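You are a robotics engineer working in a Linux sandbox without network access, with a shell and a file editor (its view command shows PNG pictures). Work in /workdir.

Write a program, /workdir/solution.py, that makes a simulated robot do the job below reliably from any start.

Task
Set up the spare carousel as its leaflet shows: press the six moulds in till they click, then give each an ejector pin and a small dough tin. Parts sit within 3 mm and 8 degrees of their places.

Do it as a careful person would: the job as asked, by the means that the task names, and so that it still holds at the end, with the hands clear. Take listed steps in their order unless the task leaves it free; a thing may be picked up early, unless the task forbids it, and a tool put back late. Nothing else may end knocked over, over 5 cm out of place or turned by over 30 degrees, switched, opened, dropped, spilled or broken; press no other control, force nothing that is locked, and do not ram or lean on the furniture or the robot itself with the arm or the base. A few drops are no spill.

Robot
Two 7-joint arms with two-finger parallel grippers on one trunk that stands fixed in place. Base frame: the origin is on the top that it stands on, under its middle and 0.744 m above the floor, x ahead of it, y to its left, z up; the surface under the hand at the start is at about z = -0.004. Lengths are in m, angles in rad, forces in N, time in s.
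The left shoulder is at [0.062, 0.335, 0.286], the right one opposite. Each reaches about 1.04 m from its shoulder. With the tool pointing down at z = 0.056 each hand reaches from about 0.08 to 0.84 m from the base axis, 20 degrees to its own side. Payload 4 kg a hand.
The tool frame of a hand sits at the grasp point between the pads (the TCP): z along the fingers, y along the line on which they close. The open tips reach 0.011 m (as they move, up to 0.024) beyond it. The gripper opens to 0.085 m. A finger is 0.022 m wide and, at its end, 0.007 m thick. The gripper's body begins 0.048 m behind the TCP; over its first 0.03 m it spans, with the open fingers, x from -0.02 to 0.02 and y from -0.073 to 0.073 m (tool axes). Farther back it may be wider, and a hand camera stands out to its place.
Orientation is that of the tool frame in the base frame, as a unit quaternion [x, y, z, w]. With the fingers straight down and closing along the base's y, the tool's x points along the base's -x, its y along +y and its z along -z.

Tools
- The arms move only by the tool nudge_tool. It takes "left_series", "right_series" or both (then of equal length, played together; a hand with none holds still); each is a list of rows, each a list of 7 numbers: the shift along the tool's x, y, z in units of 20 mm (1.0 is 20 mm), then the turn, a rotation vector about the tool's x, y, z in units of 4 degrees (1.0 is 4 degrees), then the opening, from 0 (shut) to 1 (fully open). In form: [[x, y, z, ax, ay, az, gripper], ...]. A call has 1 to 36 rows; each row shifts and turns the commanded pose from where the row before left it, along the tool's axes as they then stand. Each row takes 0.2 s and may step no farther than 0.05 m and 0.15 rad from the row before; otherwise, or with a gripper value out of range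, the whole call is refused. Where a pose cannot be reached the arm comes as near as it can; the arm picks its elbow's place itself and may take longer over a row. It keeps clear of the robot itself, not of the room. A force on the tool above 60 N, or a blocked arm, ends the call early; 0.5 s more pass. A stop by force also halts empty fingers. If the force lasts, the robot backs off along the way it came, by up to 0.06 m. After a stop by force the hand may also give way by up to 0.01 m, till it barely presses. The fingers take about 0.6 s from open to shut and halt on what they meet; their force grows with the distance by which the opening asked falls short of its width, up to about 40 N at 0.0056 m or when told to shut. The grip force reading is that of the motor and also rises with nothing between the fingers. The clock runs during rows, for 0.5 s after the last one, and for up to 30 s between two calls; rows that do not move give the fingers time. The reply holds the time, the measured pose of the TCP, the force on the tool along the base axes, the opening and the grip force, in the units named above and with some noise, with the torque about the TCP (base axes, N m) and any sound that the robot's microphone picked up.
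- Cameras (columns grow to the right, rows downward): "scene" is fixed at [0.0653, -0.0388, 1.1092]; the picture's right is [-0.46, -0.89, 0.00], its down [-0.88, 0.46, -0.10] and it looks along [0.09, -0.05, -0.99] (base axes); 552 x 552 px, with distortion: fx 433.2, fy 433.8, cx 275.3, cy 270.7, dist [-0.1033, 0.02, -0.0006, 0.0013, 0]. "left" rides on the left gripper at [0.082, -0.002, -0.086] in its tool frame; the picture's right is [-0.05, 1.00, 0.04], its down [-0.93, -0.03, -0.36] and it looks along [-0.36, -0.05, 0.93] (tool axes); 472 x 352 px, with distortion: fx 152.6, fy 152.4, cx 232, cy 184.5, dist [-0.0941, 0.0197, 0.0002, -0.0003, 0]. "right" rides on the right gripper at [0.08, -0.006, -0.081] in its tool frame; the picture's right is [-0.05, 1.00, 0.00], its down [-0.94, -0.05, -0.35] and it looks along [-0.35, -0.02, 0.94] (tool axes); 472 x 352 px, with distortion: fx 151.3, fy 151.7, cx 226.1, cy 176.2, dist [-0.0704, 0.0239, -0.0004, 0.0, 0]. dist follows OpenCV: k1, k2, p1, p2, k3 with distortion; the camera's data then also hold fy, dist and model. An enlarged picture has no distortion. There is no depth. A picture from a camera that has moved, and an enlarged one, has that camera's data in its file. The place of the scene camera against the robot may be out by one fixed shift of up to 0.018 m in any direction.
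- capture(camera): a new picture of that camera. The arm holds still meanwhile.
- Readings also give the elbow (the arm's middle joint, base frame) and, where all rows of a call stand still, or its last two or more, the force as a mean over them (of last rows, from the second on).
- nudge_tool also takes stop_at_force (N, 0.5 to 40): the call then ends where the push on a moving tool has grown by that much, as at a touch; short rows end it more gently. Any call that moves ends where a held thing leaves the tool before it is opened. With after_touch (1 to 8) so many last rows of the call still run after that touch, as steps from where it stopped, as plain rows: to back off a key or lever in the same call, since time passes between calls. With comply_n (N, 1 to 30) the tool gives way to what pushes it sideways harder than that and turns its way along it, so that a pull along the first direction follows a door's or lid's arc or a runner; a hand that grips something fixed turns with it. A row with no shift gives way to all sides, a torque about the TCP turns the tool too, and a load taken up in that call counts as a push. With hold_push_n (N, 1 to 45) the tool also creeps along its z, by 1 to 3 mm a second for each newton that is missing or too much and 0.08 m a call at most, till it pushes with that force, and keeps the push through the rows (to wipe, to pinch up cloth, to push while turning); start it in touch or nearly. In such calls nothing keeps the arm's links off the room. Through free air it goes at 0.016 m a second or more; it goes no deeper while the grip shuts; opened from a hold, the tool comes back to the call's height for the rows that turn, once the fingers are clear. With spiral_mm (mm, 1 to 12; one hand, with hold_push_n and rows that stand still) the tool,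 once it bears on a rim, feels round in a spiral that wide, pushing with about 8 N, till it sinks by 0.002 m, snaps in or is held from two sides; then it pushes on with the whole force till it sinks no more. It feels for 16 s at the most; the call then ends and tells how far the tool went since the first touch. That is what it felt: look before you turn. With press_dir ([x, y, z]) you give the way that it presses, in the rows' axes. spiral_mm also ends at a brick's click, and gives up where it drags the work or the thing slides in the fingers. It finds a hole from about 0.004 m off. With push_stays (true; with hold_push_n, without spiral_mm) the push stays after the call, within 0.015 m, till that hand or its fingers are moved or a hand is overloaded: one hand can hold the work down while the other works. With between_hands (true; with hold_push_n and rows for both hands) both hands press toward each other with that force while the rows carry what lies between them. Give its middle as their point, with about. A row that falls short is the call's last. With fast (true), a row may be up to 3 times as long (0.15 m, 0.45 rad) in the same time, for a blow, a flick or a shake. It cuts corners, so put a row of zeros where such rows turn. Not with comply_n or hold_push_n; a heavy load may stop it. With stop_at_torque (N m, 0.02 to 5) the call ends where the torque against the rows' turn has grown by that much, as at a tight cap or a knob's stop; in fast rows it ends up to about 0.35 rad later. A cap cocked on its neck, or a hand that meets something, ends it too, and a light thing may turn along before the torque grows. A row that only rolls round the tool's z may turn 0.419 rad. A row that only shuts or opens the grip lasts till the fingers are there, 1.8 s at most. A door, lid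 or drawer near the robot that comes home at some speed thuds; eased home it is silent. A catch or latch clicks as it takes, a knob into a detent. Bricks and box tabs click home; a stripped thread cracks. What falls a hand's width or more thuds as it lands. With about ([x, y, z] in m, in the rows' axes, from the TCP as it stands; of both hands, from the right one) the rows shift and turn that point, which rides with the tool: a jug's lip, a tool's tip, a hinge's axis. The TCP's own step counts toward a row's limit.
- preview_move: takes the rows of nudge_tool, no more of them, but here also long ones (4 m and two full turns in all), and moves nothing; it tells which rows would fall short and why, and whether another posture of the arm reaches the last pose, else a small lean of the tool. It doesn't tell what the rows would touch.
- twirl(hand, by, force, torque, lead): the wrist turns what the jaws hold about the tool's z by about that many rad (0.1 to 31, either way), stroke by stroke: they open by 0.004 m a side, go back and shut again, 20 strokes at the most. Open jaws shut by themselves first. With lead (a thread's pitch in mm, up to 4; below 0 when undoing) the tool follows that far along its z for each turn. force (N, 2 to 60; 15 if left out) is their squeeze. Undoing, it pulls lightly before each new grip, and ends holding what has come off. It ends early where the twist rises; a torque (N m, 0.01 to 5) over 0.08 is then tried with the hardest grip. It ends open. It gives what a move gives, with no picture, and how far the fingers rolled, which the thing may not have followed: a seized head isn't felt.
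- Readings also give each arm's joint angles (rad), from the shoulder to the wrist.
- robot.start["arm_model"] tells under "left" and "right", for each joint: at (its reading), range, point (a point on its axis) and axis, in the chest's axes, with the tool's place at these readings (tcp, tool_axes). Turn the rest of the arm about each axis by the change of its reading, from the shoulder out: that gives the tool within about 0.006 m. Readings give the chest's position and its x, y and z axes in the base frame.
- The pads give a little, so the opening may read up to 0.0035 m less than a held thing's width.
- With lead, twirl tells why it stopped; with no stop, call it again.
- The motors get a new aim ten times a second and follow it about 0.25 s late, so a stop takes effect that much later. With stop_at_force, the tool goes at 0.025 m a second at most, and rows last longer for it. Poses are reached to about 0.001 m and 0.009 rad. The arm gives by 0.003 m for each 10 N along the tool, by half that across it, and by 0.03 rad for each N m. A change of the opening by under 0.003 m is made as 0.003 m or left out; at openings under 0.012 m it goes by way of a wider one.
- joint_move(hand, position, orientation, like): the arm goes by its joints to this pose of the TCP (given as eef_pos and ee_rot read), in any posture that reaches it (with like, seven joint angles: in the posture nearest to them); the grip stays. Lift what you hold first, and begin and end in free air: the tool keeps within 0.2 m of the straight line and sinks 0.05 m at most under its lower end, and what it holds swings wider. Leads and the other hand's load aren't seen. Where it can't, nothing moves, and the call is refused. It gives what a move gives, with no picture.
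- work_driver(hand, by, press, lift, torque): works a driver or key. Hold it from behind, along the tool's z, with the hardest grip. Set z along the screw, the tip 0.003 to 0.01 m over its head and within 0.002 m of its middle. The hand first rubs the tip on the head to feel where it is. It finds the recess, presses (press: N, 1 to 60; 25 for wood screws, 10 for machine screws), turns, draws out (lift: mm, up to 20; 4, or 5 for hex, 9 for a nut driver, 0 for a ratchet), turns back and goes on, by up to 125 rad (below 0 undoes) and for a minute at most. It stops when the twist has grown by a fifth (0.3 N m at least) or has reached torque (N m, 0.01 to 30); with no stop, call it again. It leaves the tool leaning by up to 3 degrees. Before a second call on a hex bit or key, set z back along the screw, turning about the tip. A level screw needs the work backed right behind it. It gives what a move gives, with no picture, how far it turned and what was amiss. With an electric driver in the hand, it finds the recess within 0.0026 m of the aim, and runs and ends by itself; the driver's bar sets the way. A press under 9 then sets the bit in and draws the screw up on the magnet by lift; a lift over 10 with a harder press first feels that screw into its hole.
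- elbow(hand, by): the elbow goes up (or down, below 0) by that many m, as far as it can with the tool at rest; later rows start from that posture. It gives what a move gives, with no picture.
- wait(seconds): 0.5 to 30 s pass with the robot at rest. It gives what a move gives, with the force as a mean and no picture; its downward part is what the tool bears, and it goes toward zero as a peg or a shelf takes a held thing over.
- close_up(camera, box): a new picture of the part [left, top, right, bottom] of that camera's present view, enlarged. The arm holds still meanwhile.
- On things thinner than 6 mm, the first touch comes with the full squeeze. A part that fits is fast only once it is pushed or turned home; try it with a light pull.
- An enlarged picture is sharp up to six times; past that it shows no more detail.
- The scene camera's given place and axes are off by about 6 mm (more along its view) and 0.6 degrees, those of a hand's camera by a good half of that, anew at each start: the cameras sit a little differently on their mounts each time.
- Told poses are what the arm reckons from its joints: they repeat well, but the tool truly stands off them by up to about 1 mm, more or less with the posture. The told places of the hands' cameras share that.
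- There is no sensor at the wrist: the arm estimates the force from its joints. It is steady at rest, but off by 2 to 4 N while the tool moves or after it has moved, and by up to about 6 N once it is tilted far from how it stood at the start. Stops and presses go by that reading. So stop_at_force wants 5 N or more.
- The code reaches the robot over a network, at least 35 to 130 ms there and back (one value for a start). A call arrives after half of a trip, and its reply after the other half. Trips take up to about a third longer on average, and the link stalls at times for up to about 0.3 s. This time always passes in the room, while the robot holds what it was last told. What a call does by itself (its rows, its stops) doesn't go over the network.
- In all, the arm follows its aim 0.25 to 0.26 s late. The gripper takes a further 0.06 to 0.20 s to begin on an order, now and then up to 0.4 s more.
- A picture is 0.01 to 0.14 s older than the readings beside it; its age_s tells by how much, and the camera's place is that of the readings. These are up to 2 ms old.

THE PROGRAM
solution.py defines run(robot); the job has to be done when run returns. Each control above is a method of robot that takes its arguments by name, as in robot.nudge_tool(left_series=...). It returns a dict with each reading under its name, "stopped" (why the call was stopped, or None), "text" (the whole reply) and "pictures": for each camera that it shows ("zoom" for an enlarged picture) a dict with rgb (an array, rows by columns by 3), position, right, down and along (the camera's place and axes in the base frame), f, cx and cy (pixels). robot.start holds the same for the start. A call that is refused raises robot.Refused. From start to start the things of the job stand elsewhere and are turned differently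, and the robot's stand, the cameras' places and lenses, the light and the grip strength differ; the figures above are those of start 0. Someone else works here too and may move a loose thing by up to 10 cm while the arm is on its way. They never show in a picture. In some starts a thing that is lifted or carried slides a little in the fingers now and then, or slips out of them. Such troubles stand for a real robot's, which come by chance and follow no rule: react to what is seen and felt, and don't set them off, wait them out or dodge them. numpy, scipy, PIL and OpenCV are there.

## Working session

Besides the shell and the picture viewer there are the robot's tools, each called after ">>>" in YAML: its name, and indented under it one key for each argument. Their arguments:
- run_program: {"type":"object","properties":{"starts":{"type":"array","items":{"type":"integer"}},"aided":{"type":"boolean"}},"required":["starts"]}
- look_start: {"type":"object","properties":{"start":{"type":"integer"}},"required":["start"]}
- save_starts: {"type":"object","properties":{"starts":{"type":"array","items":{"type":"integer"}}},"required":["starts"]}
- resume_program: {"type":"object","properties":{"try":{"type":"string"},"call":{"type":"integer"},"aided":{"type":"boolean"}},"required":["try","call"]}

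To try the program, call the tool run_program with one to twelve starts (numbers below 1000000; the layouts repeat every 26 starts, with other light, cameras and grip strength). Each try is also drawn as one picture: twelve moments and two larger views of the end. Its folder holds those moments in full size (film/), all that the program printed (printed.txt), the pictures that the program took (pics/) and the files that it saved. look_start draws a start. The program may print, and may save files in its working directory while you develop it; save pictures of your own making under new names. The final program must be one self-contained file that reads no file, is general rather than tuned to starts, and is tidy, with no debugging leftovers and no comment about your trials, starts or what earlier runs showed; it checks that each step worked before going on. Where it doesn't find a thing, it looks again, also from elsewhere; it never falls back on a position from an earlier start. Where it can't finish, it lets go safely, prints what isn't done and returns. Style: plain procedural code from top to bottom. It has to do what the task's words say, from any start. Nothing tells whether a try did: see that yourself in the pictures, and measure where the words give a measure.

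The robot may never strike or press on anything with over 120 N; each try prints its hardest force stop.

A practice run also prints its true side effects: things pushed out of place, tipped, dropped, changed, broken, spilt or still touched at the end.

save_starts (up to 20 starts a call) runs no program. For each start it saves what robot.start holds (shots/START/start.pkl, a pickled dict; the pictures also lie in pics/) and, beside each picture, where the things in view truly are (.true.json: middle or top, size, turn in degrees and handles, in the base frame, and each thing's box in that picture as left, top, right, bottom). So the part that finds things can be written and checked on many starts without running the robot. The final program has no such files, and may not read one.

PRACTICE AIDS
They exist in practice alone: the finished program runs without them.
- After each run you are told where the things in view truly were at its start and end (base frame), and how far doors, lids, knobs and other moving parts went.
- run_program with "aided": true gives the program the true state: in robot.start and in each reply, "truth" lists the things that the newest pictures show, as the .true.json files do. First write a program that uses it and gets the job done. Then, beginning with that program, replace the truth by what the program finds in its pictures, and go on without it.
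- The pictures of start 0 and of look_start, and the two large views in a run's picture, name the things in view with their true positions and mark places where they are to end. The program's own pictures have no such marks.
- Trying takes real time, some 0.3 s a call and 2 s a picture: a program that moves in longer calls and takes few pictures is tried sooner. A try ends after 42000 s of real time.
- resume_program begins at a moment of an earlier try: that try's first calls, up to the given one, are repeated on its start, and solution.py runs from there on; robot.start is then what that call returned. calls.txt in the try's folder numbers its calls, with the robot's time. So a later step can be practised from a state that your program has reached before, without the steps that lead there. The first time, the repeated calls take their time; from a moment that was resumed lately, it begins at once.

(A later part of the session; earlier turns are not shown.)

```bash
cd /workdir && cat dev/p7_job.py dev/log.py
```

```text
# ---------------------------------------------------------------- taking

def look_again(job, hand, part, radius):
    """A loose part as a new picture shows it, or as it was if the carousel hides it; None if it is gone."""
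    foot = part.top - part.axis * HEIGHT[part.kind] * job.scale * (part.axis[2] < 1)
    picture = look(job, hand, [around(part.top, radius), around(foot, 0.035)])
    notice(job, picture)
    job.loose = [other for other in job.loose if apart(other.top, part.top) > 0.018]
    if part.axis[2] == 1:
        found = shows_part(job, picture, part.kind, part.top, 0.018)
        if found and part.kind != "pin":
            found.top = fit_depth(picture, part.kind, job.scale, found.top)
    else:
        tops = level_grid(part.top, 0.012, 0.001).reshape(-1, 3)
        top, axis, share = fit_pose([picture], part.kind, job.scale, tops, part.axis)
        top = on_level(picture, project(picture, top), part.top[2])[0]
        found = SimpleNamespace(kind=part.kind, top=top, axis=axis, share=share) if share > 0.25 else None
    if found is None and part.top[2] < job.middle[2] and behind_carousel(job, picture, middle_of(part)):
        found = part
    if found and remember(job, found):
        return found
    job.missed.append(part.top)
    return None


def approach(job, plan):
    """Bring the hand over the part. The pose counts as failed till it has given a grip."""
    job.failed.append((plan.hand, plan.place, plan.take_axes))
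    park(job, other_hand(plan.hand))
    set_jaws(job, plan.hand, plan.grip.width + JAW_ROOM if plan.grip else 0)
    return travel(job, plan.hand, hover_place(plan.place, plan.take_axes), plan.take_axes)


def has_room(job, hand, part, place, axes):
    columns = obstacles(job, hand, job.now[other_hand(hand) + "_joint angles"], part.top)
    joints = posture(hand, place + 0.002 * UP, axes)
    return not collides(crowding(hand, joints, hand_spheres(job.opening[hand]), columns) - 0.05)[0]


def still_held(job):
    """Whether the part is still in the fingers; a slack grip is read a second time, as the part may only have slid."""
    if job.held and job.now[job.held.hand + "_grasp_force"] < 6:
        command(job, job.robot.wait, seconds=1.0)
    if job.held and (job.now[job.held.hand + "_grasp_force"] < 6 or job.now[job.held.hand + "_opening"] < 0.003):
        job.held = None
    return job.held is not None


def pinch(job, hand, part, grip):
    """Shut the jaws on a part, and open them again unless they find its width."""
    set_jaws(job, hand, grip.width - grip.squeeze)
    if -0.0045 < job.now[hand + "_opening"] - grip.width < 0.003:
        here, turned = tool_pose(job.now, hand)
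        beside = (part.top - grip.depth * part.axis - here) @ turned * [0, 1, 0]
        job.held = SimpleNamespace(hand=hand, kind=part.kind, top=(part.top - here) @ turned - beside,
                                   axis=part.axis @ turned)
    if still_held(job):
        job.failed.pop()
    else:
        set_jaws(job, hand, grip.width + JAW_ROOM)
    job.loose = [other for other in job.loose if other is not part]


def lift(job, hand, part, place, axes):
    """Lift the hand from a grip; a part that reaches under the disc is drawn out first."""
    *middle, radius, top = part_column(job, part)
    under = DISC_RADIUS * job.scale + radius - apart(middle, job.middle)
    if job.held and under > 0 and top < job.middle[2]:
        place = place + under * unit(np.r_[middle - job.middle[:2], 0])
        slide(job, hand, place + 0.002 * UP, axes, 0.005)
    slide(job, hand, place + CARRY_HEIGHT * job.scale * UP, axes, 0.015)


def take(job, plan):
    """Go down to a part in two steps with a look before each, pinch it and lift it; True if it is in the fingers."""
    hand, part, axes = plan.hand, plan.part, plan.take_axes
    place = grip_place(job, part, plan.grip, axes)
    rim_on_ground = part.kind == "tin" and part.axis[2] < -0.3
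    for radius, above in ((0.075, 0.035), (0.045, -0.003 * rim_on_ground)):
        part = look_again(job, hand, part, radius)
        if part is None:
            break
        askew = (part.axis @ axes[:, 1]) * np.cross(part.axis, axes[:, 1])
        axes = Rotation.from_rotvec(askew).as_matrix() @ axes
        place = grip_place(job, part, plan.grip, axes)
        if not has_room(job, hand, part, place, axes):
            break
        slide(job, hand, place + (above + 0.018) * UP, axes, 0.01)
        if lower(job, hand, place + above * UP, axes, 6) > 0.004 - min(above, 0):
            break
    else:
        pinch(job, hand, part, plan.grip)
    lift(job, hand, plan.part, place, axes)
    return still_held(job)


def drag(job, plan):
    """Draw a part into the open, with the shut fingers bearing lightly on its top."""
    hand, axes = plan.hand, plan.take_axes
    job.loose = [other for other in job.loose if other is not plan.part]
    if all(lower(job, hand, plan.place + above * UP, axes, 5, 0.003) + above < 0.013 for above in (0.01, -0.015)):
        end = tool_pose(job.now, hand)[0] - DRAG * unit(axes[:, 2] * [1, 1, 0])
        slide(job, hand, end, axes, 0.004, hold_push_n=7, press_dir=(-UP @ axes).tolist())
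    slide(job, hand, hover_place(tool_pose(job.now, hand)[0], axes) + 0.02 * UP, axes, 0.01)


# ---------------------------------------------------------------- placing

def aim(job, plan):
    """The tool's pose that seats the held part, from a picture of the part and of its place; None if that is hidden."""
    held = job.held
    here, turned = tool_pose(job.now, held.hand)
    under = "seat" if held.kind == "mould" else "mould"
    top, target = here + turned @ held.top, seated_top(job, under, plan.seat)
    picture = look(job, held.hand, [around(top, 0.035), around(target, 0.04)])
    top, axis, share = fit_held(picture, held.kind, job.scale, top, turned @ held.axis, turned)
    if share > 0.3:
        held.top, held.axis = (top - here) @ turned, axis @ turned
    target, share = fit_upright(picture, under, job.scale, target, 0.008)
    if share < 0.3:
        return None
    job.seats[plan.seat, :2] = target[:2]
    tilt = np.cross(plan.put_axes @ held.axis, UP)
    axes = Rotation.from_rotvec(tilt * (np.linalg.norm(tilt) > 0.04)).as_matrix() @ plan.put_axes
    return seated_top(job, held.kind, plan.seat) - axes @ held.top, axes


def press(job, hand, force, ease_off=True):
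    """Push down harder step by step, yielding sideways, till there is a click, this force or a slide."""
    place, axes = tool_pose(job.now, hand)
    steps = []
    while not job.clicked and len(steps) < 30 and job.now[hand + "_eef_pos"][2] > place[2] - 0.007:
        felt = np.array(job.now[hand + "_wrist_force"])
        if np.linalg.norm(felt) > force:
            break
        steps.append(np.r_[(0.00015 * felt * [1, 1, 0] - 0.0025 * UP) @ axes, np.zeros(3)])
        if not nudge(job, hand, steps[-1:]):
            return
    if steps and ease_off:
        nudge(job, hand, -np.array(steps[::-1]))


def insert_mould(job, hand, place, axes):
    """Feel the mould's spigot into its seat and press it down; True if it is in the seat."""
    if lower(job, hand, place, axes, 10, 0.002) > 0.0035 and still_held(job):
        nudge(job, hand, np.zeros((3, 6)), hold_push_n=12, spiral_mm=4, press_dir=(-UP @ axes).tolist())
    if job.now[hand + "_eef_pos"][2] > place[2] + 0.0035 or not still_held(job):
        return False
    press(job, hand, 36)
    return True


def press_home(job, seat):
    """Press a mould that stands in its seat down with the finger tips on its floor."""
    floor = SimpleNamespace(kind="mould", top=seated_top(job, "mould", seat), axis=UP)
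    choices = [(*best_heading(job, hand, floor, grip_on(job, "mould"), lean), hand, lean)
               for hand, lean in product(job.camera_error, LEANS)]
    _, axes, hand, _ = min(choices, key=lambda choice: choice[0] + 5 * abs(choice[3]))
    place = floor.top - MOULD_FLOOR * job.scale * UP - tip_reach(0) * axes[:, 2]
    park(job, other_hand(hand))
    set_jaws(job, hand, 0.0075)
    if travel(job, hand, place + 0.04 * UP, axes):
        lower(job, hand, place - 0.003 * UP, axes, 8, 0.003)
        press(job, hand, 52)
        rise(job, hand, 0.07)


def set_in(job, hand, place, axes, seat):
    """Lower a pin or a tin into its mould as far as the fingers can go; True if nothing was in the way."""
    corner = place + finger_corner(axes, tip_reach(job.now[hand + "_opening"]))
    short = max(seated_top(job, "mould", seat)[2] + TIP_ROOM - corner[2], 0)
    return lower(job, hand, place + short * UP, axes, 5, 0.002) < 0.003


def secure(job, kind, seat):
    """Count a part that is in its place; a mould that hasn't clicked is pressed first."""
    if kind == "mould" and not job.clicked:
        press_home(job, seat)
        if not job.clicked:
            print("A mould was pressed down with full force, but no click was heard.")
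    job.clicked = False
    job.filled[seat] += 1
    job.loose = [part for part in job.loose if apart(part.top, job.seats[seat]) > 0.012]


def put(job, plan):
    """Bring the held part to its seat, leave it there and check it; True if it is seated."""
    hand, kind, axes = plan.hand, job.held.kind, plan.put_axes
    over = np.r_[job.seats[plan.seat, :2], bench_height(job) + (CARRY_HEIGHT + HEIGHT[kind]) * job.scale]
    over -= axes @ job.held.top
    behind = over - (0.04 + 0.06 * axes[2, 0]) * unit(axes[:, 0] * [1, 1, 0])
    for _ in range(3):
        arrived = any(still_held(job) and travel(job, hand, stand, plan.put_axes) for stand in (behind, over))
        pose = arrived and still_held(job) and aim(job, plan)
        if not pose or not within_limits(posture(hand, *pose), 0.05):
            break
        place, axes = pose
        slide(job, hand, np.r_[place[:2], max(over[2], place[2] + ENTRY[kind] + 0.01)], axes, 0.015)
        if still_held(job) and slide(job, hand, place + ENTRY[kind] * UP, axes, 0.008) and still_held(job):
            if insert_mould(job, hand, place, axes) if kind == "mould" else set_in(job, hand, place, axes, plan.seat):
                job.held = None
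                set_jaws(job, hand, WIDTH[kind] * job.scale + JAW_ROOM)
        rise(job, hand, ENTRY[kind] + 0.025)
        if not still_held(job):
            slide(job, hand, hover_place(place, axes), axes)
            return job.clicked or check_seat(job, hand, kind, plan.seat)
    if still_held(job):
        job.refusals[plan.seat] += 1
        job.failed.append((hand, over, plan.put_axes))
    return False


def set_down(job, origin):
    """Lay the held part on a bare spot, or else back at the pose where it was taken, and let go of it."""
    hand, kind = job.held.hand, job.held.kind
    for place, axes in filter(None, (resting_pose(job), origin)):
        if travel(job, hand, place + CARRY_HEIGHT * UP, axes) or not still_held(job):
            break
    if still_held(job):
        here, axes = tool_pose(job.now, hand)
        lower(job, hand, np.r_[here[:2], place[2] - 0.002], axes, 5)
    job.held = None
    job.failed += [(hand, *origin), (hand, place, axes)]
    set_jaws(job, hand, WIDTH[kind] * job.scale + 2 * JAW_ROOM)
    rise(job, hand, CARRY_HEIGHT)


# ---------------------------------------------------------------- the job

def fish_out(job, seat):
    """Work the fingers' corners in beside the head of a pin that lies sunk in a seat, and lay the pin aside."""
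    part, grip = SimpleNamespace(kind="pin", top=seat + 0.02 * UP, axis=UP), grip_on(job, "pin")
    _, axes, hand = min(((*best_heading(job, hand, part, grip, np.pi / 4), hand) for hand in job.camera_error),
                        key=lambda choice: choice[0])
    corner = finger_corner(axes, tip_reach(grip.width))
    if not approach(job, SimpleNamespace(hand=hand, grip=grip, place=seat - corner, take_axes=axes)):
        return
    slide(job, hand, seat - corner + 0.03 * UP, axes)
    seat, _ = fit_upright(look(job, hand, around(seat, 0.035)), "seat", job.scale, seat, 0.004)
    part.top = seat - SUNK_PIN * UP
    set_jaws(job, hand, grip.width + 0.0005)
    lower(job, hand, part.top - corner - 0.005 * UP, axes, 5, 0.002)
    press(job, hand, 24, ease_off=False)
    pinch(job, hand, part, grip)
    slide(job, hand, seat - corner + 0.07 * UP, axes, 0.004)
    if still_held(job):
        set_down(job, (seat - corner, axes))
        search(job, "pin", tool_pose(job.now, hand)[0], job.loose)


def clear_seats(job):
    """Take out of the seats any pin that has dropped into one."""
    for _ in range(4):
        picture = view_from_above(job, next(iter(job.camera_error)), job.middle, 0.135, 0.22, 0)
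        taken = [seat for seat in job.seats if picture and shows_part(job, picture, "pin", seat - SUNK_PIN * UP, 0.003)]
        if not taken:
            break
        fish_out(job, taken[0])


def carry_out(job, plan):
    """Seat a part or move it to where it is better taken, and look for it if it ends up anywhere but in a seat."""
    kind, hand = plan.part.kind, plan.hand
    others = [part for part in job.loose if part is not plan.part]
    job.clicked = False
    if not approach(job, plan):
        return
    if plan.grip is None:
        drag(job, plan)
    elif take(job, plan) and plan.seat is not None and put(job, plan):
        secure(job, kind, plan.seat)
        return
    refused = still_held(job) and plan.seat is not None
    if still_held(job):
        set_down(job, (plan.place, plan.take_axes))
    here, _ = tool_pose(job.now, hand)
    if not newcomers(job, kind, here, others):
        job.mishaps.append(here)
        search(job, kind, here, others)
    elif sum(apart(place, plan.place) < 0.04 for _, place, _ in job.failed) == 2:
        search(job, kind, here, job.loose)
    if refused:
        search(job, kind, job.seats[plan.seat], job.loose)


def search_everywhere(job, kind):
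    """Search the work place spot by spot, from where parts went missing, till there is something to do."""
    spots = [spot for spot in level_grid([0.3, job.middle[1], 0], 0.66, 0.22).reshape(-1, 3)
             if spot[0] > 0 and apart(spot, job.middle) < 0.7 and apart(spot, list(SHOULDER.values())).min() < 0.72]
    for spot in sorted(spots, key=lambda spot: apart(spot, job.mishaps or [job.middle]).min()):
        search(job, kind, spot, job.loose)
        plan = choose(job, kind)
        if plan or not waiting_seats(job, kind):
            return plan
    return None


def fill(job, kind):
    """Give every seat its part of this kind; True if all have it."""
    for _ in range(30):
        plan = waiting_seats(job, kind) and (choose(job, kind) or search_everywhere(job, kind))
        if not plan:
            break
        carry_out(job, plan)
    return not waiting_seats(job, kind)


def run(robot):
    job = SimpleNamespace(robot=robot, now=robot.start, clicked=False, held=None, parked=set(), camera_error={},
                          opening=dict.fromkeys(SIDE, FULL_OPENING), scale=1.0, middle=None, seats=np.zeros((6, 3)),
                          filled=[0] * 6, refusals=[0] * 6, loose=[], clutter=np.zeros((0, 4)), bare=[], failed=[],
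                          missed=[], mishaps=[], casts={hand: [np.ones(3)] for hand in SIDE})
    if not explore(job):
        print("Not done: the carousel wasn't found.")
        return
    clear_seats(job)
    for kind in KINDS:
        if not fill(job, kind):
            break
    for hand in SIDE:
        park(job, hand)
    for index, kind in enumerate(KINDS):
        lacking = sum(count <= index for count in job.filled)
        if lacking:
            print(f"Not done: {lacking} of the six seats lack their {kind}.")


# ---- dev logging
np.set_printoptions(precision=4, suppress=True, linewidth=200)
_command = command
_N = [0]; _SEEN = set()
def command(job, control, **a):
    _N[0] += 1
    hand = a.get("hand") or ("left" if "left_series" in a else job.held.hand if "seconds" in a else "right")
    rows = a.get(hand + "_series")
    what = "jm %s q %s" % (np.array(a["position"]), np.round(a["like"], 2)) if "like" in a else "nudge n%d d%s g%.1f %s" % (len(rows), np.round(np.sum(rows, 0)[:3] * 20, 1), rows[-1][6] * 85, {k: v for k, v in a.items() if "series" not in k and "dir" not in k} or "") if rows else str(a)
    try:
        ok = _command(job, control, **a)
    except job.robot.Refused as e:
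        print("  !! REFUSED", hand, what, e)
        raise
    r = job.now
    x = [l for l in r["text"].split("\n") if not l.startswith(("t:", "left_", "right_", "chest", "left joints", "right joints", "stops so far"))]
    x = [l for l in x if not l.startswith('hardest press') or l not in _SEEN and not _SEEN.add(l)]
    x = [l[:18] + "..force" if "changed by as much" in l else l for l in x]
    print("   #%d %.0f %s %s -> %s F%s op %.1f/%.0f q3 %.2f %s" % (_N[0], r["t"], hand[0], what, np.array(r[hand + "_eef_pos"]), r[hand + "_wrist_force"], r[hand + "_opening"] * 1000, r[hand + "_grasp_force"], r[hand + "_joint angles"][2], x or ""))
    return ok
def _wrap(name, before=None, after=None):
    f = globals().get(name)
    def g(*a, **k):
        if before: before(*a, **k)
        r = f(*a, **k)
        if after: after(r, *a, **k)
        return r
    if f: globals()[name] = g
def _count(*a, **k): _N[0] += 1
def _loose(job): return " | ".join(k + " " + " ".join("%d,%d(%.2f%s)" % (p.top[0] * 1000, p.top[1] * 1000, p.share, "" if p.axis[2] > .97 else " ax%s" % np.round(p.axis, 2)) for p in job.loose if p.kind == k) for k in KINDS)
_S = {}
def _save(job):
    import pickle, copy
    _S[_N[0]] = copy.deepcopy({k: v for k, v in vars(job).items() if k not in ("robot", "now")} | {"now": {k: v for k, v in job.now.items() if k != "pictures"}})
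_wrap("capture", _count)
_wrap("look", _count, lambda r, job, *a: (print("   #%d look" % _N[0]), _save(job)))
_wrap("explore", None, lambda r, job: print("EXPLORED", r, job.middle, "scale %.4f" % job.scale, job.camera_error, "\nLOOSE", _loose(job)))
def _lean(axes, axis): return np.degrees(np.arctan2(axis @ axes[:, 0], -axis @ axes[:, 2]))
_T = [0]
def _tic(*a): _T[0] = __import__("time").time()
def _toc(): return "%.1fs" % (__import__("time").time() - _T[0])
_wrap("choose", _tic, lambda p, job, kind: (_save(job), print("PLAN #%d" % _N[0], kind, job.filled, *((p.hand, p.part.top, "" if p.part.axis[2] == 1 else np.round(p.part.axis, 2), "seat", p.seat, "tilt %.0f lean %.0f cost %.2f" % (_lean(p.take_axes, UP), _lean(p.take_axes, p.part.axis), p.risk)) if p else ("NONE", _loose(job))), _toc())))
_wrap("take", None, lambda r, job, *a: r or print("TAKE FAILED #%d" % _N[0], _loose(job)))
_wrap("put", lambda *a: _P.append(1), lambda r, job, *a: (_P.clear(), r or print("PUT FAILED #%d" % _N[0])))
_wrap("travel", None, lambda r, job, hand, place, axes: r or print("TRAVEL FAILED #%d" % _N[0], hand, place))
_wrap("look_again", None, lambda r, job, hand, part, *a: print("  AGAIN", *(("d", (r.top - part.top) * 1000, "" if r.axis[2] == 1 else np.round(r.axis, 2), "%.2f" % r.share) if r else ("GONE",))))
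_wrap("has_room", None, lambda r, *a: r or print("NO ROOM #%d" % _N[0]))
_wrap("search", lambda job, kind, *a: print("SEARCH #%d" % _N[0], kind, a[0]), lambda r, job, kind, *a: print("FOUND #%d" % _N[0], _loose(job).split(" | ")[KINDS.index(kind)]))
_wrap("tumbled_parts", _tic, lambda r, *a: print("  TUMBLED", _toc(), *("%.2f %s %s" % (p.share, np.round(p.top * 1000), np.round(p.axis, 2)) for p in sorted(r, key=lambda p: -p.share)[:2])))
_wrap("fit_held", None, lambda r, pic, kind, scale, top, axis, T: print("AIM held d", (r[0] - top) @ T * 1000, "axis", axis @ T, r[1] @ T, "share %.2f" % r[2]))
_A = []
_wrap("aim", lambda job, plan: _A.append(job.seats[plan.seat].copy()), lambda r, job, plan: print("AIM target", (job.seats[plan.seat] - _A[-1]) * 1000) if r else print("NO TARGET #%d" % _N[0]))
_L = [None]
_wrap("fit_upright", None, lambda r, *a: _L.__setitem__(0, r))
_wrap("secure", None, lambda r, job, kind, seat: _Q and print("COUNTED #%d" % _N[0], kind, seat))
_Q = []
_wrap("search", lambda *a: _Q.append(1), lambda *a: _Q.clear())
_wrap("drag", lambda job, plan: print("DRAG #%d" % _N[0]))
_wrap("is_seated", None, lambda r, job, hand, kind, seat: _Q or print("SEATED" if r else "NOT SEATED #%d" % _N[0], kind, (_L[0][0] - seated_top(job, kind, seat)) * 1000, "%.2f" % _L[0][1]))
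_wrap("fish_out", lambda job, seat: print("FISH #%d" % _N[0], seat))
_wrap("press_home", None, lambda r, job, *a: print("HOME PRESS #%d" % _N[0], job.clicked))
_wrap("resting_pose", None, lambda r, job: print("REST #%d" % _N[0], *((r[0], "tilt %.0f" % _lean(r[1], UP), "axis", np.round(r[1] @ job.held.axis, 2)) if r else ("NONE",))))
_fill = fill
def fill(job, kind):
    r = _fill(job, kind)
    if not r: print("STAGE FAILED", kind)
    return (r or GO_ON) and kind != STOP_AFTER
_P = []
_travel = travel
_R = []
def travel(job, hand, place, axes):
    """let go of parts on the way on purpose, to practise recovery"""
    if not _R: _R.append(np.random.default_rng(SEED + int(job.robot.start["pictures"]["left"]["f"] * 1000)))
    rng = _R[0]
    if job.held and _P and _P.pop() and rng.random() < DROP[job.held.kind] and abs(_lean(tool_pose(job.now, hand)[1], UP) - _lean(axes, UP)) < 20:
        here, turned = tool_pose(job.now, hand)
        d = unit((place - here) * [1, 1, 0]); u = rng.uniform(-0.3, 1)
        if u > 0: _travel(job, hand, here + max(u * np.linalg.norm(place - here) - 0.09, 0) * d, turned if u < 0.5 else axes)
        step = list(d * (u > 0) * 0.03 @ tool_pose(job.now, hand)[1] / 0.02) + [0, 0, 0]
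        g = job.opening[hand] / FULL_OPENING; o = min((job.now[hand + "_opening"] + 0.008) / FULL_OPENING, 1)
        print("DROPPING #%d u %.2f" % (_N[0], u))
        command(job, job.robot.nudge_tool, **{hand + "_series": [[float(x) for x in r] for r in [step + [g], step + [g], step + [o], [0] * 6 + [o], [0] * 6 + [o]]]})
        job.opening[hand] = o * FULL_OPENING
        return False
    return _travel(job, hand, place, axes)
_aim = aim
def aim(job, plan):
    """let go of parts just over their seats on purpose, to practise recovery"""
    pose = _aim(job, plan); rng = _R[0]; hand = plan.hand
    if pose and rng.random() < ASKEW[job.held.kind]:
        here = tool_pose(job.now, hand)[0]; off = rng.uniform(0.004, 0.024)
        slide(job, hand, np.r_[pose[0][:2], here[2]] + off * unit((here - pose[0]) * [1, 1, 0]))
        print("DROPPING #%d off %.3f" % (_N[0], off))
        set_jaws(job, hand, job.now[hand + "_opening"] + 0.008)
    return pose
ASKEW = {"mould": 0, "pin": 0, "tin": 0}
_TRUTH = {}
_everywhere = search_everywhere
def search_everywhere(job, kind):
    """cut short in practice"""
    if not SHORT: return _everywhere(job, kind)
    for spot in (job.mishaps[-1:] + [job.middle]):
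        search(job, kind, spot, job.loose)
        plan = choose(job, kind)
        if plan: return plan
SHORT = False
WEAK = 99
_press = press
def press(job, hand, force, **k): return _press(job, hand, min(force, WEAK) if job.held else force, **k)
GO_ON = True
STOP_AFTER = None
SEED = 0
DROP = {"mould": 0, "pin": 0, "tin": 0}
_run = run
def run(robot):
    import traceback, pickle
    class Proxy:
        def __getattr__(self, name):
            if name != "close_up": return getattr(robot, name)
            def close_up(**k):
                r = robot.close_up(**k); _TRUTH[_N[0]] = r.get("truth"); return r
            return close_up
    try:
        _run(Proxy())
    except Exception:
        traceback.print_exc(file=__import__("sys").stdout)
        print("CRASH")
    pickle.dump(_S, open("states.pkl", "wb"))
    pickle.dump(_TRUTH, open("truth.pkl", "wb"))
    print("END #%d" % _N[0])
    print(" " * 2600 + ".")
```

```bash
cd /workdir && cat dev/p5_survey.py dev/p4_move.py
```

```text
# ---------------------------------------------------------------- getting to know the bench

def raise_hands(job):
    """Bring both hands above all that stands on the bench, and in from the wall."""
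    for hand in SIDE:
        place, _ = tool_pose(job.now, hand)
        place[2] = SURVEY_HEIGHT
        slide(job, hand, place)
        slide(job, hand, place - max(apart(place, SHOULDER[hand]) - 0.42, 0) * level(bearing_of(hand, place)))


def stations(job, bearings):
    """Places high over the work from which to look: hand, bearing from its shoulder, and place."""
    for hand, degrees in product(("left", "right"), bearings):
        bearing = SIDE[hand] * np.radians(degrees)
        place = SHOULDER[hand] * [1, 1, 0] + 0.38 * level(bearing) + SURVEY_HEIGHT * UP
        if apart(place, job.middle) < 0.66:
            yield hand, bearing, place


def tiles(job, hand, bearing, place):
    """Two enlarged pictures of the bench under a station."""
    under = np.r_[place[:2], job.middle[2]]
    return [look(job, hand, around(under + out * level(bearing), 0.19)) for out in (-0.13, 0.2)]


def survey(job):
    """Pictures of the whole work place: sets of three for depth, and enlarged ones for the parts."""
    triples, enlarged = [], []
    for hand, bearing, place in stations(job, (60, 30, 0, -30, -60, -90, -120)):
        park(job, other_hand(hand))
        heading = bearing + SIDE[hand] * np.pi / 2
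        if travel(job, hand, place + 0.045 * level(bearing), pointing(heading)):
            enlarged += tiles(job, hand, bearing, place)
            outer = capture(job, hand)
            slide(job, hand, place)
            middle = capture(job, hand)
            slide(job, hand, place - 0.045 * level(heading))
            triples.append([middle, outer, capture(job, hand)])
    return triples, enlarged


def map_clutter(job, triples):
    """Columns for all that stands on the bench, and for the wall behind it."""
    columns = cloud_columns([raised_points(triple, bench_height(job)) for triple in triples])
    from_robot = apart(columns[:, None], np.array(TRUNK_COLUMNS)).min(1)
    wall = find_wall([triple[0] for triple in triples], [0.3, job.middle[1], bench_height(job)])
    job.clutter = np.vstack([columns[from_robot > 0.09], wall])


def clear_clutter(job, top, radius):
    """Drop the columns that only stand for a thing that is known by itself."""
    job.clutter = job.clutter[(apart(job.clutter, top) > radius + 0.022) | (job.clutter[:, 3] > top[2] + 0.03)]


def feel_disc(job, hand):
    """The height of the disc, by a light touch between its seats; None if that fails."""
    between = (job.seats + np.roll(job.seats, 1, 0)) / 2
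    spot = min(job.middle + 0.65 * (between - job.middle), key=lambda spot: abs(apart(spot, SHOULDER[hand]) - 0.4))
    axes = pointing(bearing_of(hand, spot) - 1.7)
    place = spot + tip_reach(0) * UP
    set_jaws(job, hand, 0)
    if not travel(job, hand, place + 0.04 * UP, axes):
        return None
    slide(job, hand, place + 0.018 * UP, axes, 0.005, stop_at_force=6)
    above = lower(job, hand, place - 0.02 * UP, axes, 5, 0.001) - 0.02
    rise(job, hand, 0.08)
    return spot[2] + above if abs(above) < 0.018 else None


def calibrate(job, hand):
    """Find how a hand's camera is mounted from views of the empty seats; the first hand also measures the disc."""
    sightings = []
    for height, turn, aside in ((0.22, 1.7, 0), (SURVEY_HEIGHT, 0.7, 0.12), (0.22, 0, 0),
                                (SURVEY_HEIGHT, -0.7, -0.12), (0.22, -1.7, 0)):
        picture = view_from_above(job, hand, job.middle, 0.135, height, turn, aside)
        pixels = sight_seats(picture, job.middle, 0.035) if picture else []
        if len(pixels) >= 3:
            sightings.append((picture, pixels))
    if len(sightings) < 3:
        return False
    if job.camera_error:
        job.camera_error[hand] = adjust_camera(sightings, job.middle[2], 0.0001)[0]
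        return True
    _, job.middle, turn, job.scale = adjust_camera(sightings, job.middle[2], 0.01)
    job.seats = seat_places(job.middle, turn, job.scale)
    clear_clutter(job, job.middle, DISC_RADIUS * job.scale)
    height = feel_disc(job, hand)
    if height is None:
        return False
    job.camera_error[hand], job.middle, turn, job.scale = adjust_camera(sightings, height, 0.0001)
    job.seats = seat_places(job.middle, turn, job.scale)
    return True


def is_buried(job, part):
    """Whether something else stands where a part seems to be."""
    middle, columns = middle_of(part), np.vstack([job.clutter, TRUNK_COLUMNS])
    gaps = apart(columns, middle) - columns[:, 2]
    return np.sum((gaps < 0.009) & (columns[:, 3] > middle[2] + 0.045)) > 1 or gaps.min() < -0.004


def remember(job, part):
    """Enter a part in the list of loose parts, unless it is only a detail of another one; True if it is entered."""
    near = [other for other in job.loose
            if apart(middle_of(other), middle_of(part)) < 0.4 * (WIDTH[other.kind] + WIDTH[part.kind])]
    outdone = [other for other in near if other.kind not in (part.kind, "pin")
               and (part.kind == "pin" or other.share > part.share)]
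    if outdone or sum(apart(place, part.top) < 0.006 for place in job.missed) > 1:
        return False
    job.loose = [other for other in job.loose if not any(other is old for old in near)] + [part]
    clear_clutter(job, part.top, WIDTH[part.kind] * job.scale / 2)
    return True


def behind_carousel(job, picture, point):
    """Whether the line of sight to a point passes through the carousel or the parts on it."""
    pixel = project(picture, point)
    return any(apart(on_level(picture, pixel, job.middle[2] + above)[0], job.middle) < share * DISC_RADIUS * job.scale
               for above, share in ((0, 1.0), (SEATED_TOP["mould"] * any(job.filled), 0.95)))


def notice(job, picture):
    """Remember the parts that a picture shows standing on the bench or the tray."""
    for kind in KINDS[min(job.filled):]:
        height = bench_height(job) + (HEIGHT[kind] + TRAY_TOP * (kind == "tin")) * job.scale
        for part in sorted(upright_parts(picture, kind, job.scale, height), key=lambda part: part.share):
            if not behind_carousel(job, picture, part.top) and not is_buried(job, part):
                remember(job, part)


def shows_part(job, picture, kind, top, reach):
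    """The upright part that a picture shows near a place; None if there is none."""
    top, share = fit_upright(picture, kind, job.scale, top, reach)
    if share > (0.3 if kind == "pin" else 0.4) and right_colour(picture, kind, top, 1.8):
        return SimpleNamespace(kind=kind, top=top, axis=UP, share=share)
    return None


def is_seated(job, picture, kind, seat):
    """Whether a picture shows a part straight and at its depth in its place."""
    top = seated_top(job, kind, seat)
    part = shows_part(job, picture, kind, top, 0.005)
    straight = part is not None and (kind != "tin" or part.share > 0.55)
    return straight and apart(part.top, top) < (0.0035 if kind == "pin" else 0.0022)


def check_seat(job, hand, kind, seat):
    return is_seated(job, look(job, hand, around(seated_top(job, kind, seat), 0.042)), kind, seat)


def settle(job, part):
    """Bring a part's pose into line with what it rests on; False if it is unlikely to rest at that height."""
    if part.axis[2] > 0.995 and not on_mould(job, part):
        part.axis = UP
    lowest = part.top[2] - rest_height(part.kind, slant_of(part.axis)) * job.scale
    on_disc = apart(middle_of(part), job.middle) < DISC_RADIUS * job.scale and lowest > job.middle[2] - 0.015
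    on_tray = part.kind == "tin" and lowest > bench_height(job) + TRAY_TOP / 2
    above = lowest - (job.middle[2] if on_disc else bench_height(job) + TRAY_TOP * on_tray)
    if -0.007 < above < 0.004 and not on_mould(job, part):
        part.top = part.top - above * UP
    if on_disc:
        return above < 0.035
    return -0.007 < above < (0.035 if part.share > 0.4 else 0.014)


def is_sure(part):
    return part.share > 0.45 or part.axis[2] < 1


def newcomers(job, kind, near, known):
    """The loose parts around a place that stand where none of the known parts did."""
    return [part for part in job.loose if part.kind == kind and is_sure(part) and apart(part.top, near) < 0.2
            and not any(apart(part.top, other.top) < 0.015 for other in known)]


def is_covered(job, kind, pics, part):
    """Whether something seems to lie on a seat that waits for its next part, or on what is in that seat."""
    waiting = any(apart(job.seats[seat], part.top) < 0.01 for seat in waiting_seats(job, kind))
    return waiting and np.median([fit_upright(pic, part.kind, job.scale, part.top, 0.002)[1] for pic in pics]) < 0.42


def find_fallen(job, kind, pics, near):
    """Remember the part, turned in any way, that some pictures of a place show besides all that is known."""
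    views = [top_view(pic, level_grid(near, 0.24, 0.0009)) for pic in pics]
    fixed = [SimpleNamespace(kind=name, top=seated_top(job, name, seat), axis=UP)
             for seat in range(6) for name in KINDS[:job.filled[seat]] or ["seat"]]
    fixed = [part for part in fixed if kind == "pin" or not is_covered(job, kind, pics, part)]
    sure = [part for part in job.loose if is_sure(part)]
    for view in views:
        hide_edges(view, sure + fixed + [SimpleNamespace(kind="disc", top=job.middle, axis=UP)], job.scale)
    centres = level_grid(near + 0.015 * UP, 0.1, 0.1).reshape(-1, 3)
    over_disc = centres[apart(centres, job.middle) < DISC_RADIUS + 0.06] + DISC_TOP * UP
    parts = tumbled_parts(views, kind, job.scale, [*centres, *over_disc], near[2])
    for rim in (seated_top(job, "mould", seat) for seat in range(6) if kind == "pin"):
        if all(in_view(pic, around(rim, 0.02)).all() for pic in pics):
            parts += askew_pins(pics, job.scale, rim)
    for part in sorted(parts, key=lambda part: -part.share):
        clear = all(apart(middle_of(other), middle_of(part)) > 0.02 for other in sure if other.kind == kind)
        on_tip = kind == "pin" and part.axis[2] > 0.88 and apart(job.seats, part.top).min() > 0.03
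        if not clear or on_tip or is_buried(job, part) and (kind == "pin" or part.share < 0.45):
            continue
        if convincing(pics, part, job.scale) and settle(job, part) and remember(job, part):
            break


def search(job, kind, near, known):
    """Look at a place from three sides for a part that has been moved, or has fallen in any way."""
    hand = min(job.camera_error, key=lambda hand: abs(apart(near, SHOULDER[hand]) - 0.42) + 0.1 * (hand in job.parked))
    near = np.r_[near[:2], bench_height(job)]
    pics = list(filter(None, (view_from_above(job, hand, near, 0.15, 0.24, turn) for turn in (-1.6, 0, 1.6))))
    for picture in pics:
        notice(job, picture)
    seated = [seat for seat in waiting_seats(job, kind)
              if sum(is_seated(job, pic, kind, seat) for pic in pics) > 1 and check_seat(job, hand, kind, seat)]
    for seat in seated:
        secure(job, kind, seat)
    if len(pics) > 1 and not seated and not newcomers(job, kind, near, known):
        find_fallen(job, kind, pics, near)


def bare_spots(job, pictures):
    """The places where the moulds stand, and others among the moulds and pins where a picture shows only the bench."""
    tops = np.reshape([part.top for part in job.loose if part.kind != "tin"], (-1, 3))
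    plain = [spot for spot in level_grid([*job.middle[:2], bench_height(job)], 0.66, 0.03).reshape(-1, 3)
             if spot[0] > 0.08 and (apart(tops, spot) < 0.15).any()
             and any(in_view(pic, around(spot, 0.05)).all() and patch_look(pic, spot, 0.035)[1] < 0.04 for pic in pictures)]
    stands = [[*part.top[:2], bench_height(job)] for part in job.loose if part.kind == "mould" and is_sure(part)]
    return np.reshape(plain + stands, (-1, 3))


def explore(job):
    """Find the carousel, the things around it and the loose parts; False if the carousel isn't found."""
    job.middle, _ = find_disc([as_picture(picture) for picture in job.robot.start["pictures"].values()])
    raise_hands(job)
    triples, enlarged = survey(job)
    map_clutter(job, triples)
    for hand in sorted(SIDE, key=lambda hand: apart(job.middle, SHOULDER[hand])):
        if apart(job.middle, SHOULDER[hand]) < 0.78 and not calibrate(job, hand):
            calibrate(job, hand)
    for picture in enlarged:
        notice(job, calibrated(job, picture))
    job.bare = bare_spots(job, enlarged)
    return bool(job.camera_error)


# ---------------------------------------------------------------- moving and looking

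def command(job, control, **arguments):
    """Use a control, keep its readings and note a click; True unless it was stopped."""
    job.now = control(**arguments)
    heard = job.now["text"].partition("heard:")[2]
    job.clicked = job.clicked or "snap" in heard or "click" in heard
    return not job.now["stopped"]


def tool_pose(readings, hand):
    return np.array(readings[hand + "_eef_pos"]), Rotation.from_quat(readings[hand + "_ee_rot"]).as_matrix()


def nudge(job, hand, rows, **options):
    """Play rows of shifts (m) and turns (rad) in the tool's axes, with the jaws as last set."""
    series = [[*(row[:3] / 0.02), *(np.degrees(row[3:]) / 4), job.opening[hand] / FULL_OPENING] for row in rows]
    return command(job, job.robot.nudge_tool, **{hand + "_series": np.array(series).tolist()}, **options)


def set_jaws(job, hand, opening):
    opening = float(np.clip(opening, 0, FULL_OPENING))
    if opening != job.opening[hand]:
        job.opening[hand] = opening
        nudge(job, hand, np.zeros((2, 6)))


def slide(job, hand, place, axes=None, step=0.02, **options):
    """A short straight move; True unless it was stopped."""
    here, turned = tool_pose(job.now, hand)
    spin = np.zeros(3) if axes is None else Rotation.from_matrix(turned.T @ axes).as_rotvec()
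    count = min(1 + int(max(np.linalg.norm(place - here) / step, np.linalg.norm(spin) / 0.08)), 36)
    frames = turned @ Rotation.from_rotvec(np.outer(np.arange(count), spin / count)).as_matrix()
    return nudge(job, hand, np.c_[(place - here) @ frames, np.tile(spin, (count, 1))] / count, **options)


def lower(job, hand, place, axes, force, step=0.004):
    """Go toward a pose till something is met twice at the same height; how far above the pose that is."""
    height = np.inf
    for _ in range(4):
        free = slide(job, hand, place, axes, step, stop_at_force=force)
        before, height = height, job.now[hand + "_eef_pos"][2] - place[2]
        if free or before - height < 0.001:
            break
    return height


def rise(job, hand, by):
    return slide(job, hand, tool_pose(job.now, hand)[0] + by * UP)


def swing(job, hand, joints):
    """Go to a posture by the joints, in halves if it is too far at once; True if the arm got there."""
    _, _, places, frames = links(hand, joints)
    try:
        free = command(job, job.robot.joint_move, hand=hand, position=places[0].tolist(),
                       orientation=Rotation.from_matrix(frames[0]).as_quat().tolist(), like=joints.tolist())
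    except job.robot.Refused:
        half = (joints - job.now[hand + "_joint angles"]) / 2
        return abs(half).max() > 0.25 and swing(job, hand, joints - half) and swing(job, hand, joints)
    late_report = "left the tool" in job.now["text"] and not job.held
    return free or (late_report and swing(job, hand, joints))


def travel(job, hand, place, axes):
    """Go to a pose in free air by a clear way; True if the tool got there."""
    goal = posture(hand, place, axes)
    start = np.array(job.now[hand + "_joint angles"])
    spheres = hand_spheres(job.now[hand + "_opening"])
    columns = obstacles(job, hand, job.now[other_hand(hand) + "_joint angles"])
    if not within_limits(goal) or collides(crowding(hand, goal, spheres, columns) - 0.05)[0]:
        return False
    if job.held and job.held.hand == hand:
        spheres = np.vstack([spheres, (*middle_of(job.held), 0.03, 0.015)])
    way = route(hand, start, goal, spheres, columns)
    if way is None:
        return False
    job.parked.discard(hand)
    for first, second in zip(way, way[1:]):
        legs = int(np.ceil(np.abs((second - first) * [1, 1, 0.2, 0.7, 0.7, 0.6, 0.2]).max()))
        if not all(swing(job, hand, joints) for joints in np.linspace(first, second, legs + 1)[1:]):
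            return False
    return np.linalg.norm(tool_pose(job.now, hand)[0] - place) < 0.01


def park(job, hand):
    if hand not in job.parked and travel(job, hand, *parking_pose(job, hand)):
        job.parked.add(hand)


def calibrated(job, picture):
    """A hand's picture with all that is known so far of its camera's tint and mounting."""
    picture.cast = np.median(job.casts[picture.hand], 0)
    return correct(picture, job.camera_error.get(picture.hand, np.zeros(6)))


def capture(job, hand):
    picture = as_picture(job.robot.capture(camera=hand)["pictures"][hand], hand)
    job.casts[hand].append(colour_cast(picture))
    return calibrated(job, picture)


def look(job, hand, points):
    """An enlarged picture from a hand's camera that takes in these points."""
    view = as_picture(job.robot.start["pictures"][hand])
    (first_place, first_axes), (place, axes) = tool_pose(job.robot.start, hand), tool_pose(job.now, hand)
    view.place, view.axes = place + axes @ first_axes.T @ (view.place - first_place), axes @ first_axes.T @ view.axes
    size = np.array(view.rgb.shape[1::-1])
    pixels = project(view, np.reshape(points, (-1, 3))).clip(0, size)
    half = size * max((np.ptp(pixels, axis=0) / size).max(), 1 / 6) / 2
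    middle = np.clip((pixels.min(0) + pixels.max(0)) / 2, half, size - half)
    box = np.round(np.r_[middle - half, middle + half]).astype(int).tolist()
    return calibrated(job, as_picture(job.robot.close_up(camera=hand, box=box)["pictures"]["zoom"], hand))


def view_from_above(job, hand, target, radius, height, turn, aside=0.0):
    """Move over a target, as far as reach and room allow, and take its picture; None if that can't be done."""
    park(job, other_hand(hand))
    heading = bearing_of(hand, target) + turn
    wish = target - 0.025 * level(heading) + aside * level(heading + np.pi / 2)
    out = np.clip(apart(wish, SHOULDER[hand]), 0.27, 0.58) * level(bearing_of(hand, wish))
    places = level_grid(SHOULDER[hand] * [1, 1, 0] + out + height * UP, 0.18, 0.02).reshape(-1, 3)
    places = places[abs(apart(places, SHOULDER[hand]) - 0.425) < 0.156]
    columns = obstacles(job, hand, job.now[other_hand(hand) + "_joint angles"])
    spheres = hand_spheres(FULL_OPENING) + [0, 0, 0, 0.01, 0.02]
    tight = crowding(hand, posture(hand, places, pointing(heading)), spheres, columns).max(1)
    if not travel(job, hand, places[np.argmin(apart(places, wish) + tight ** 4)], pointing(heading)):
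        return None
    set_jaws(job, hand, FULL_OPENING)
    return look(job, hand, around(target, radius))
```

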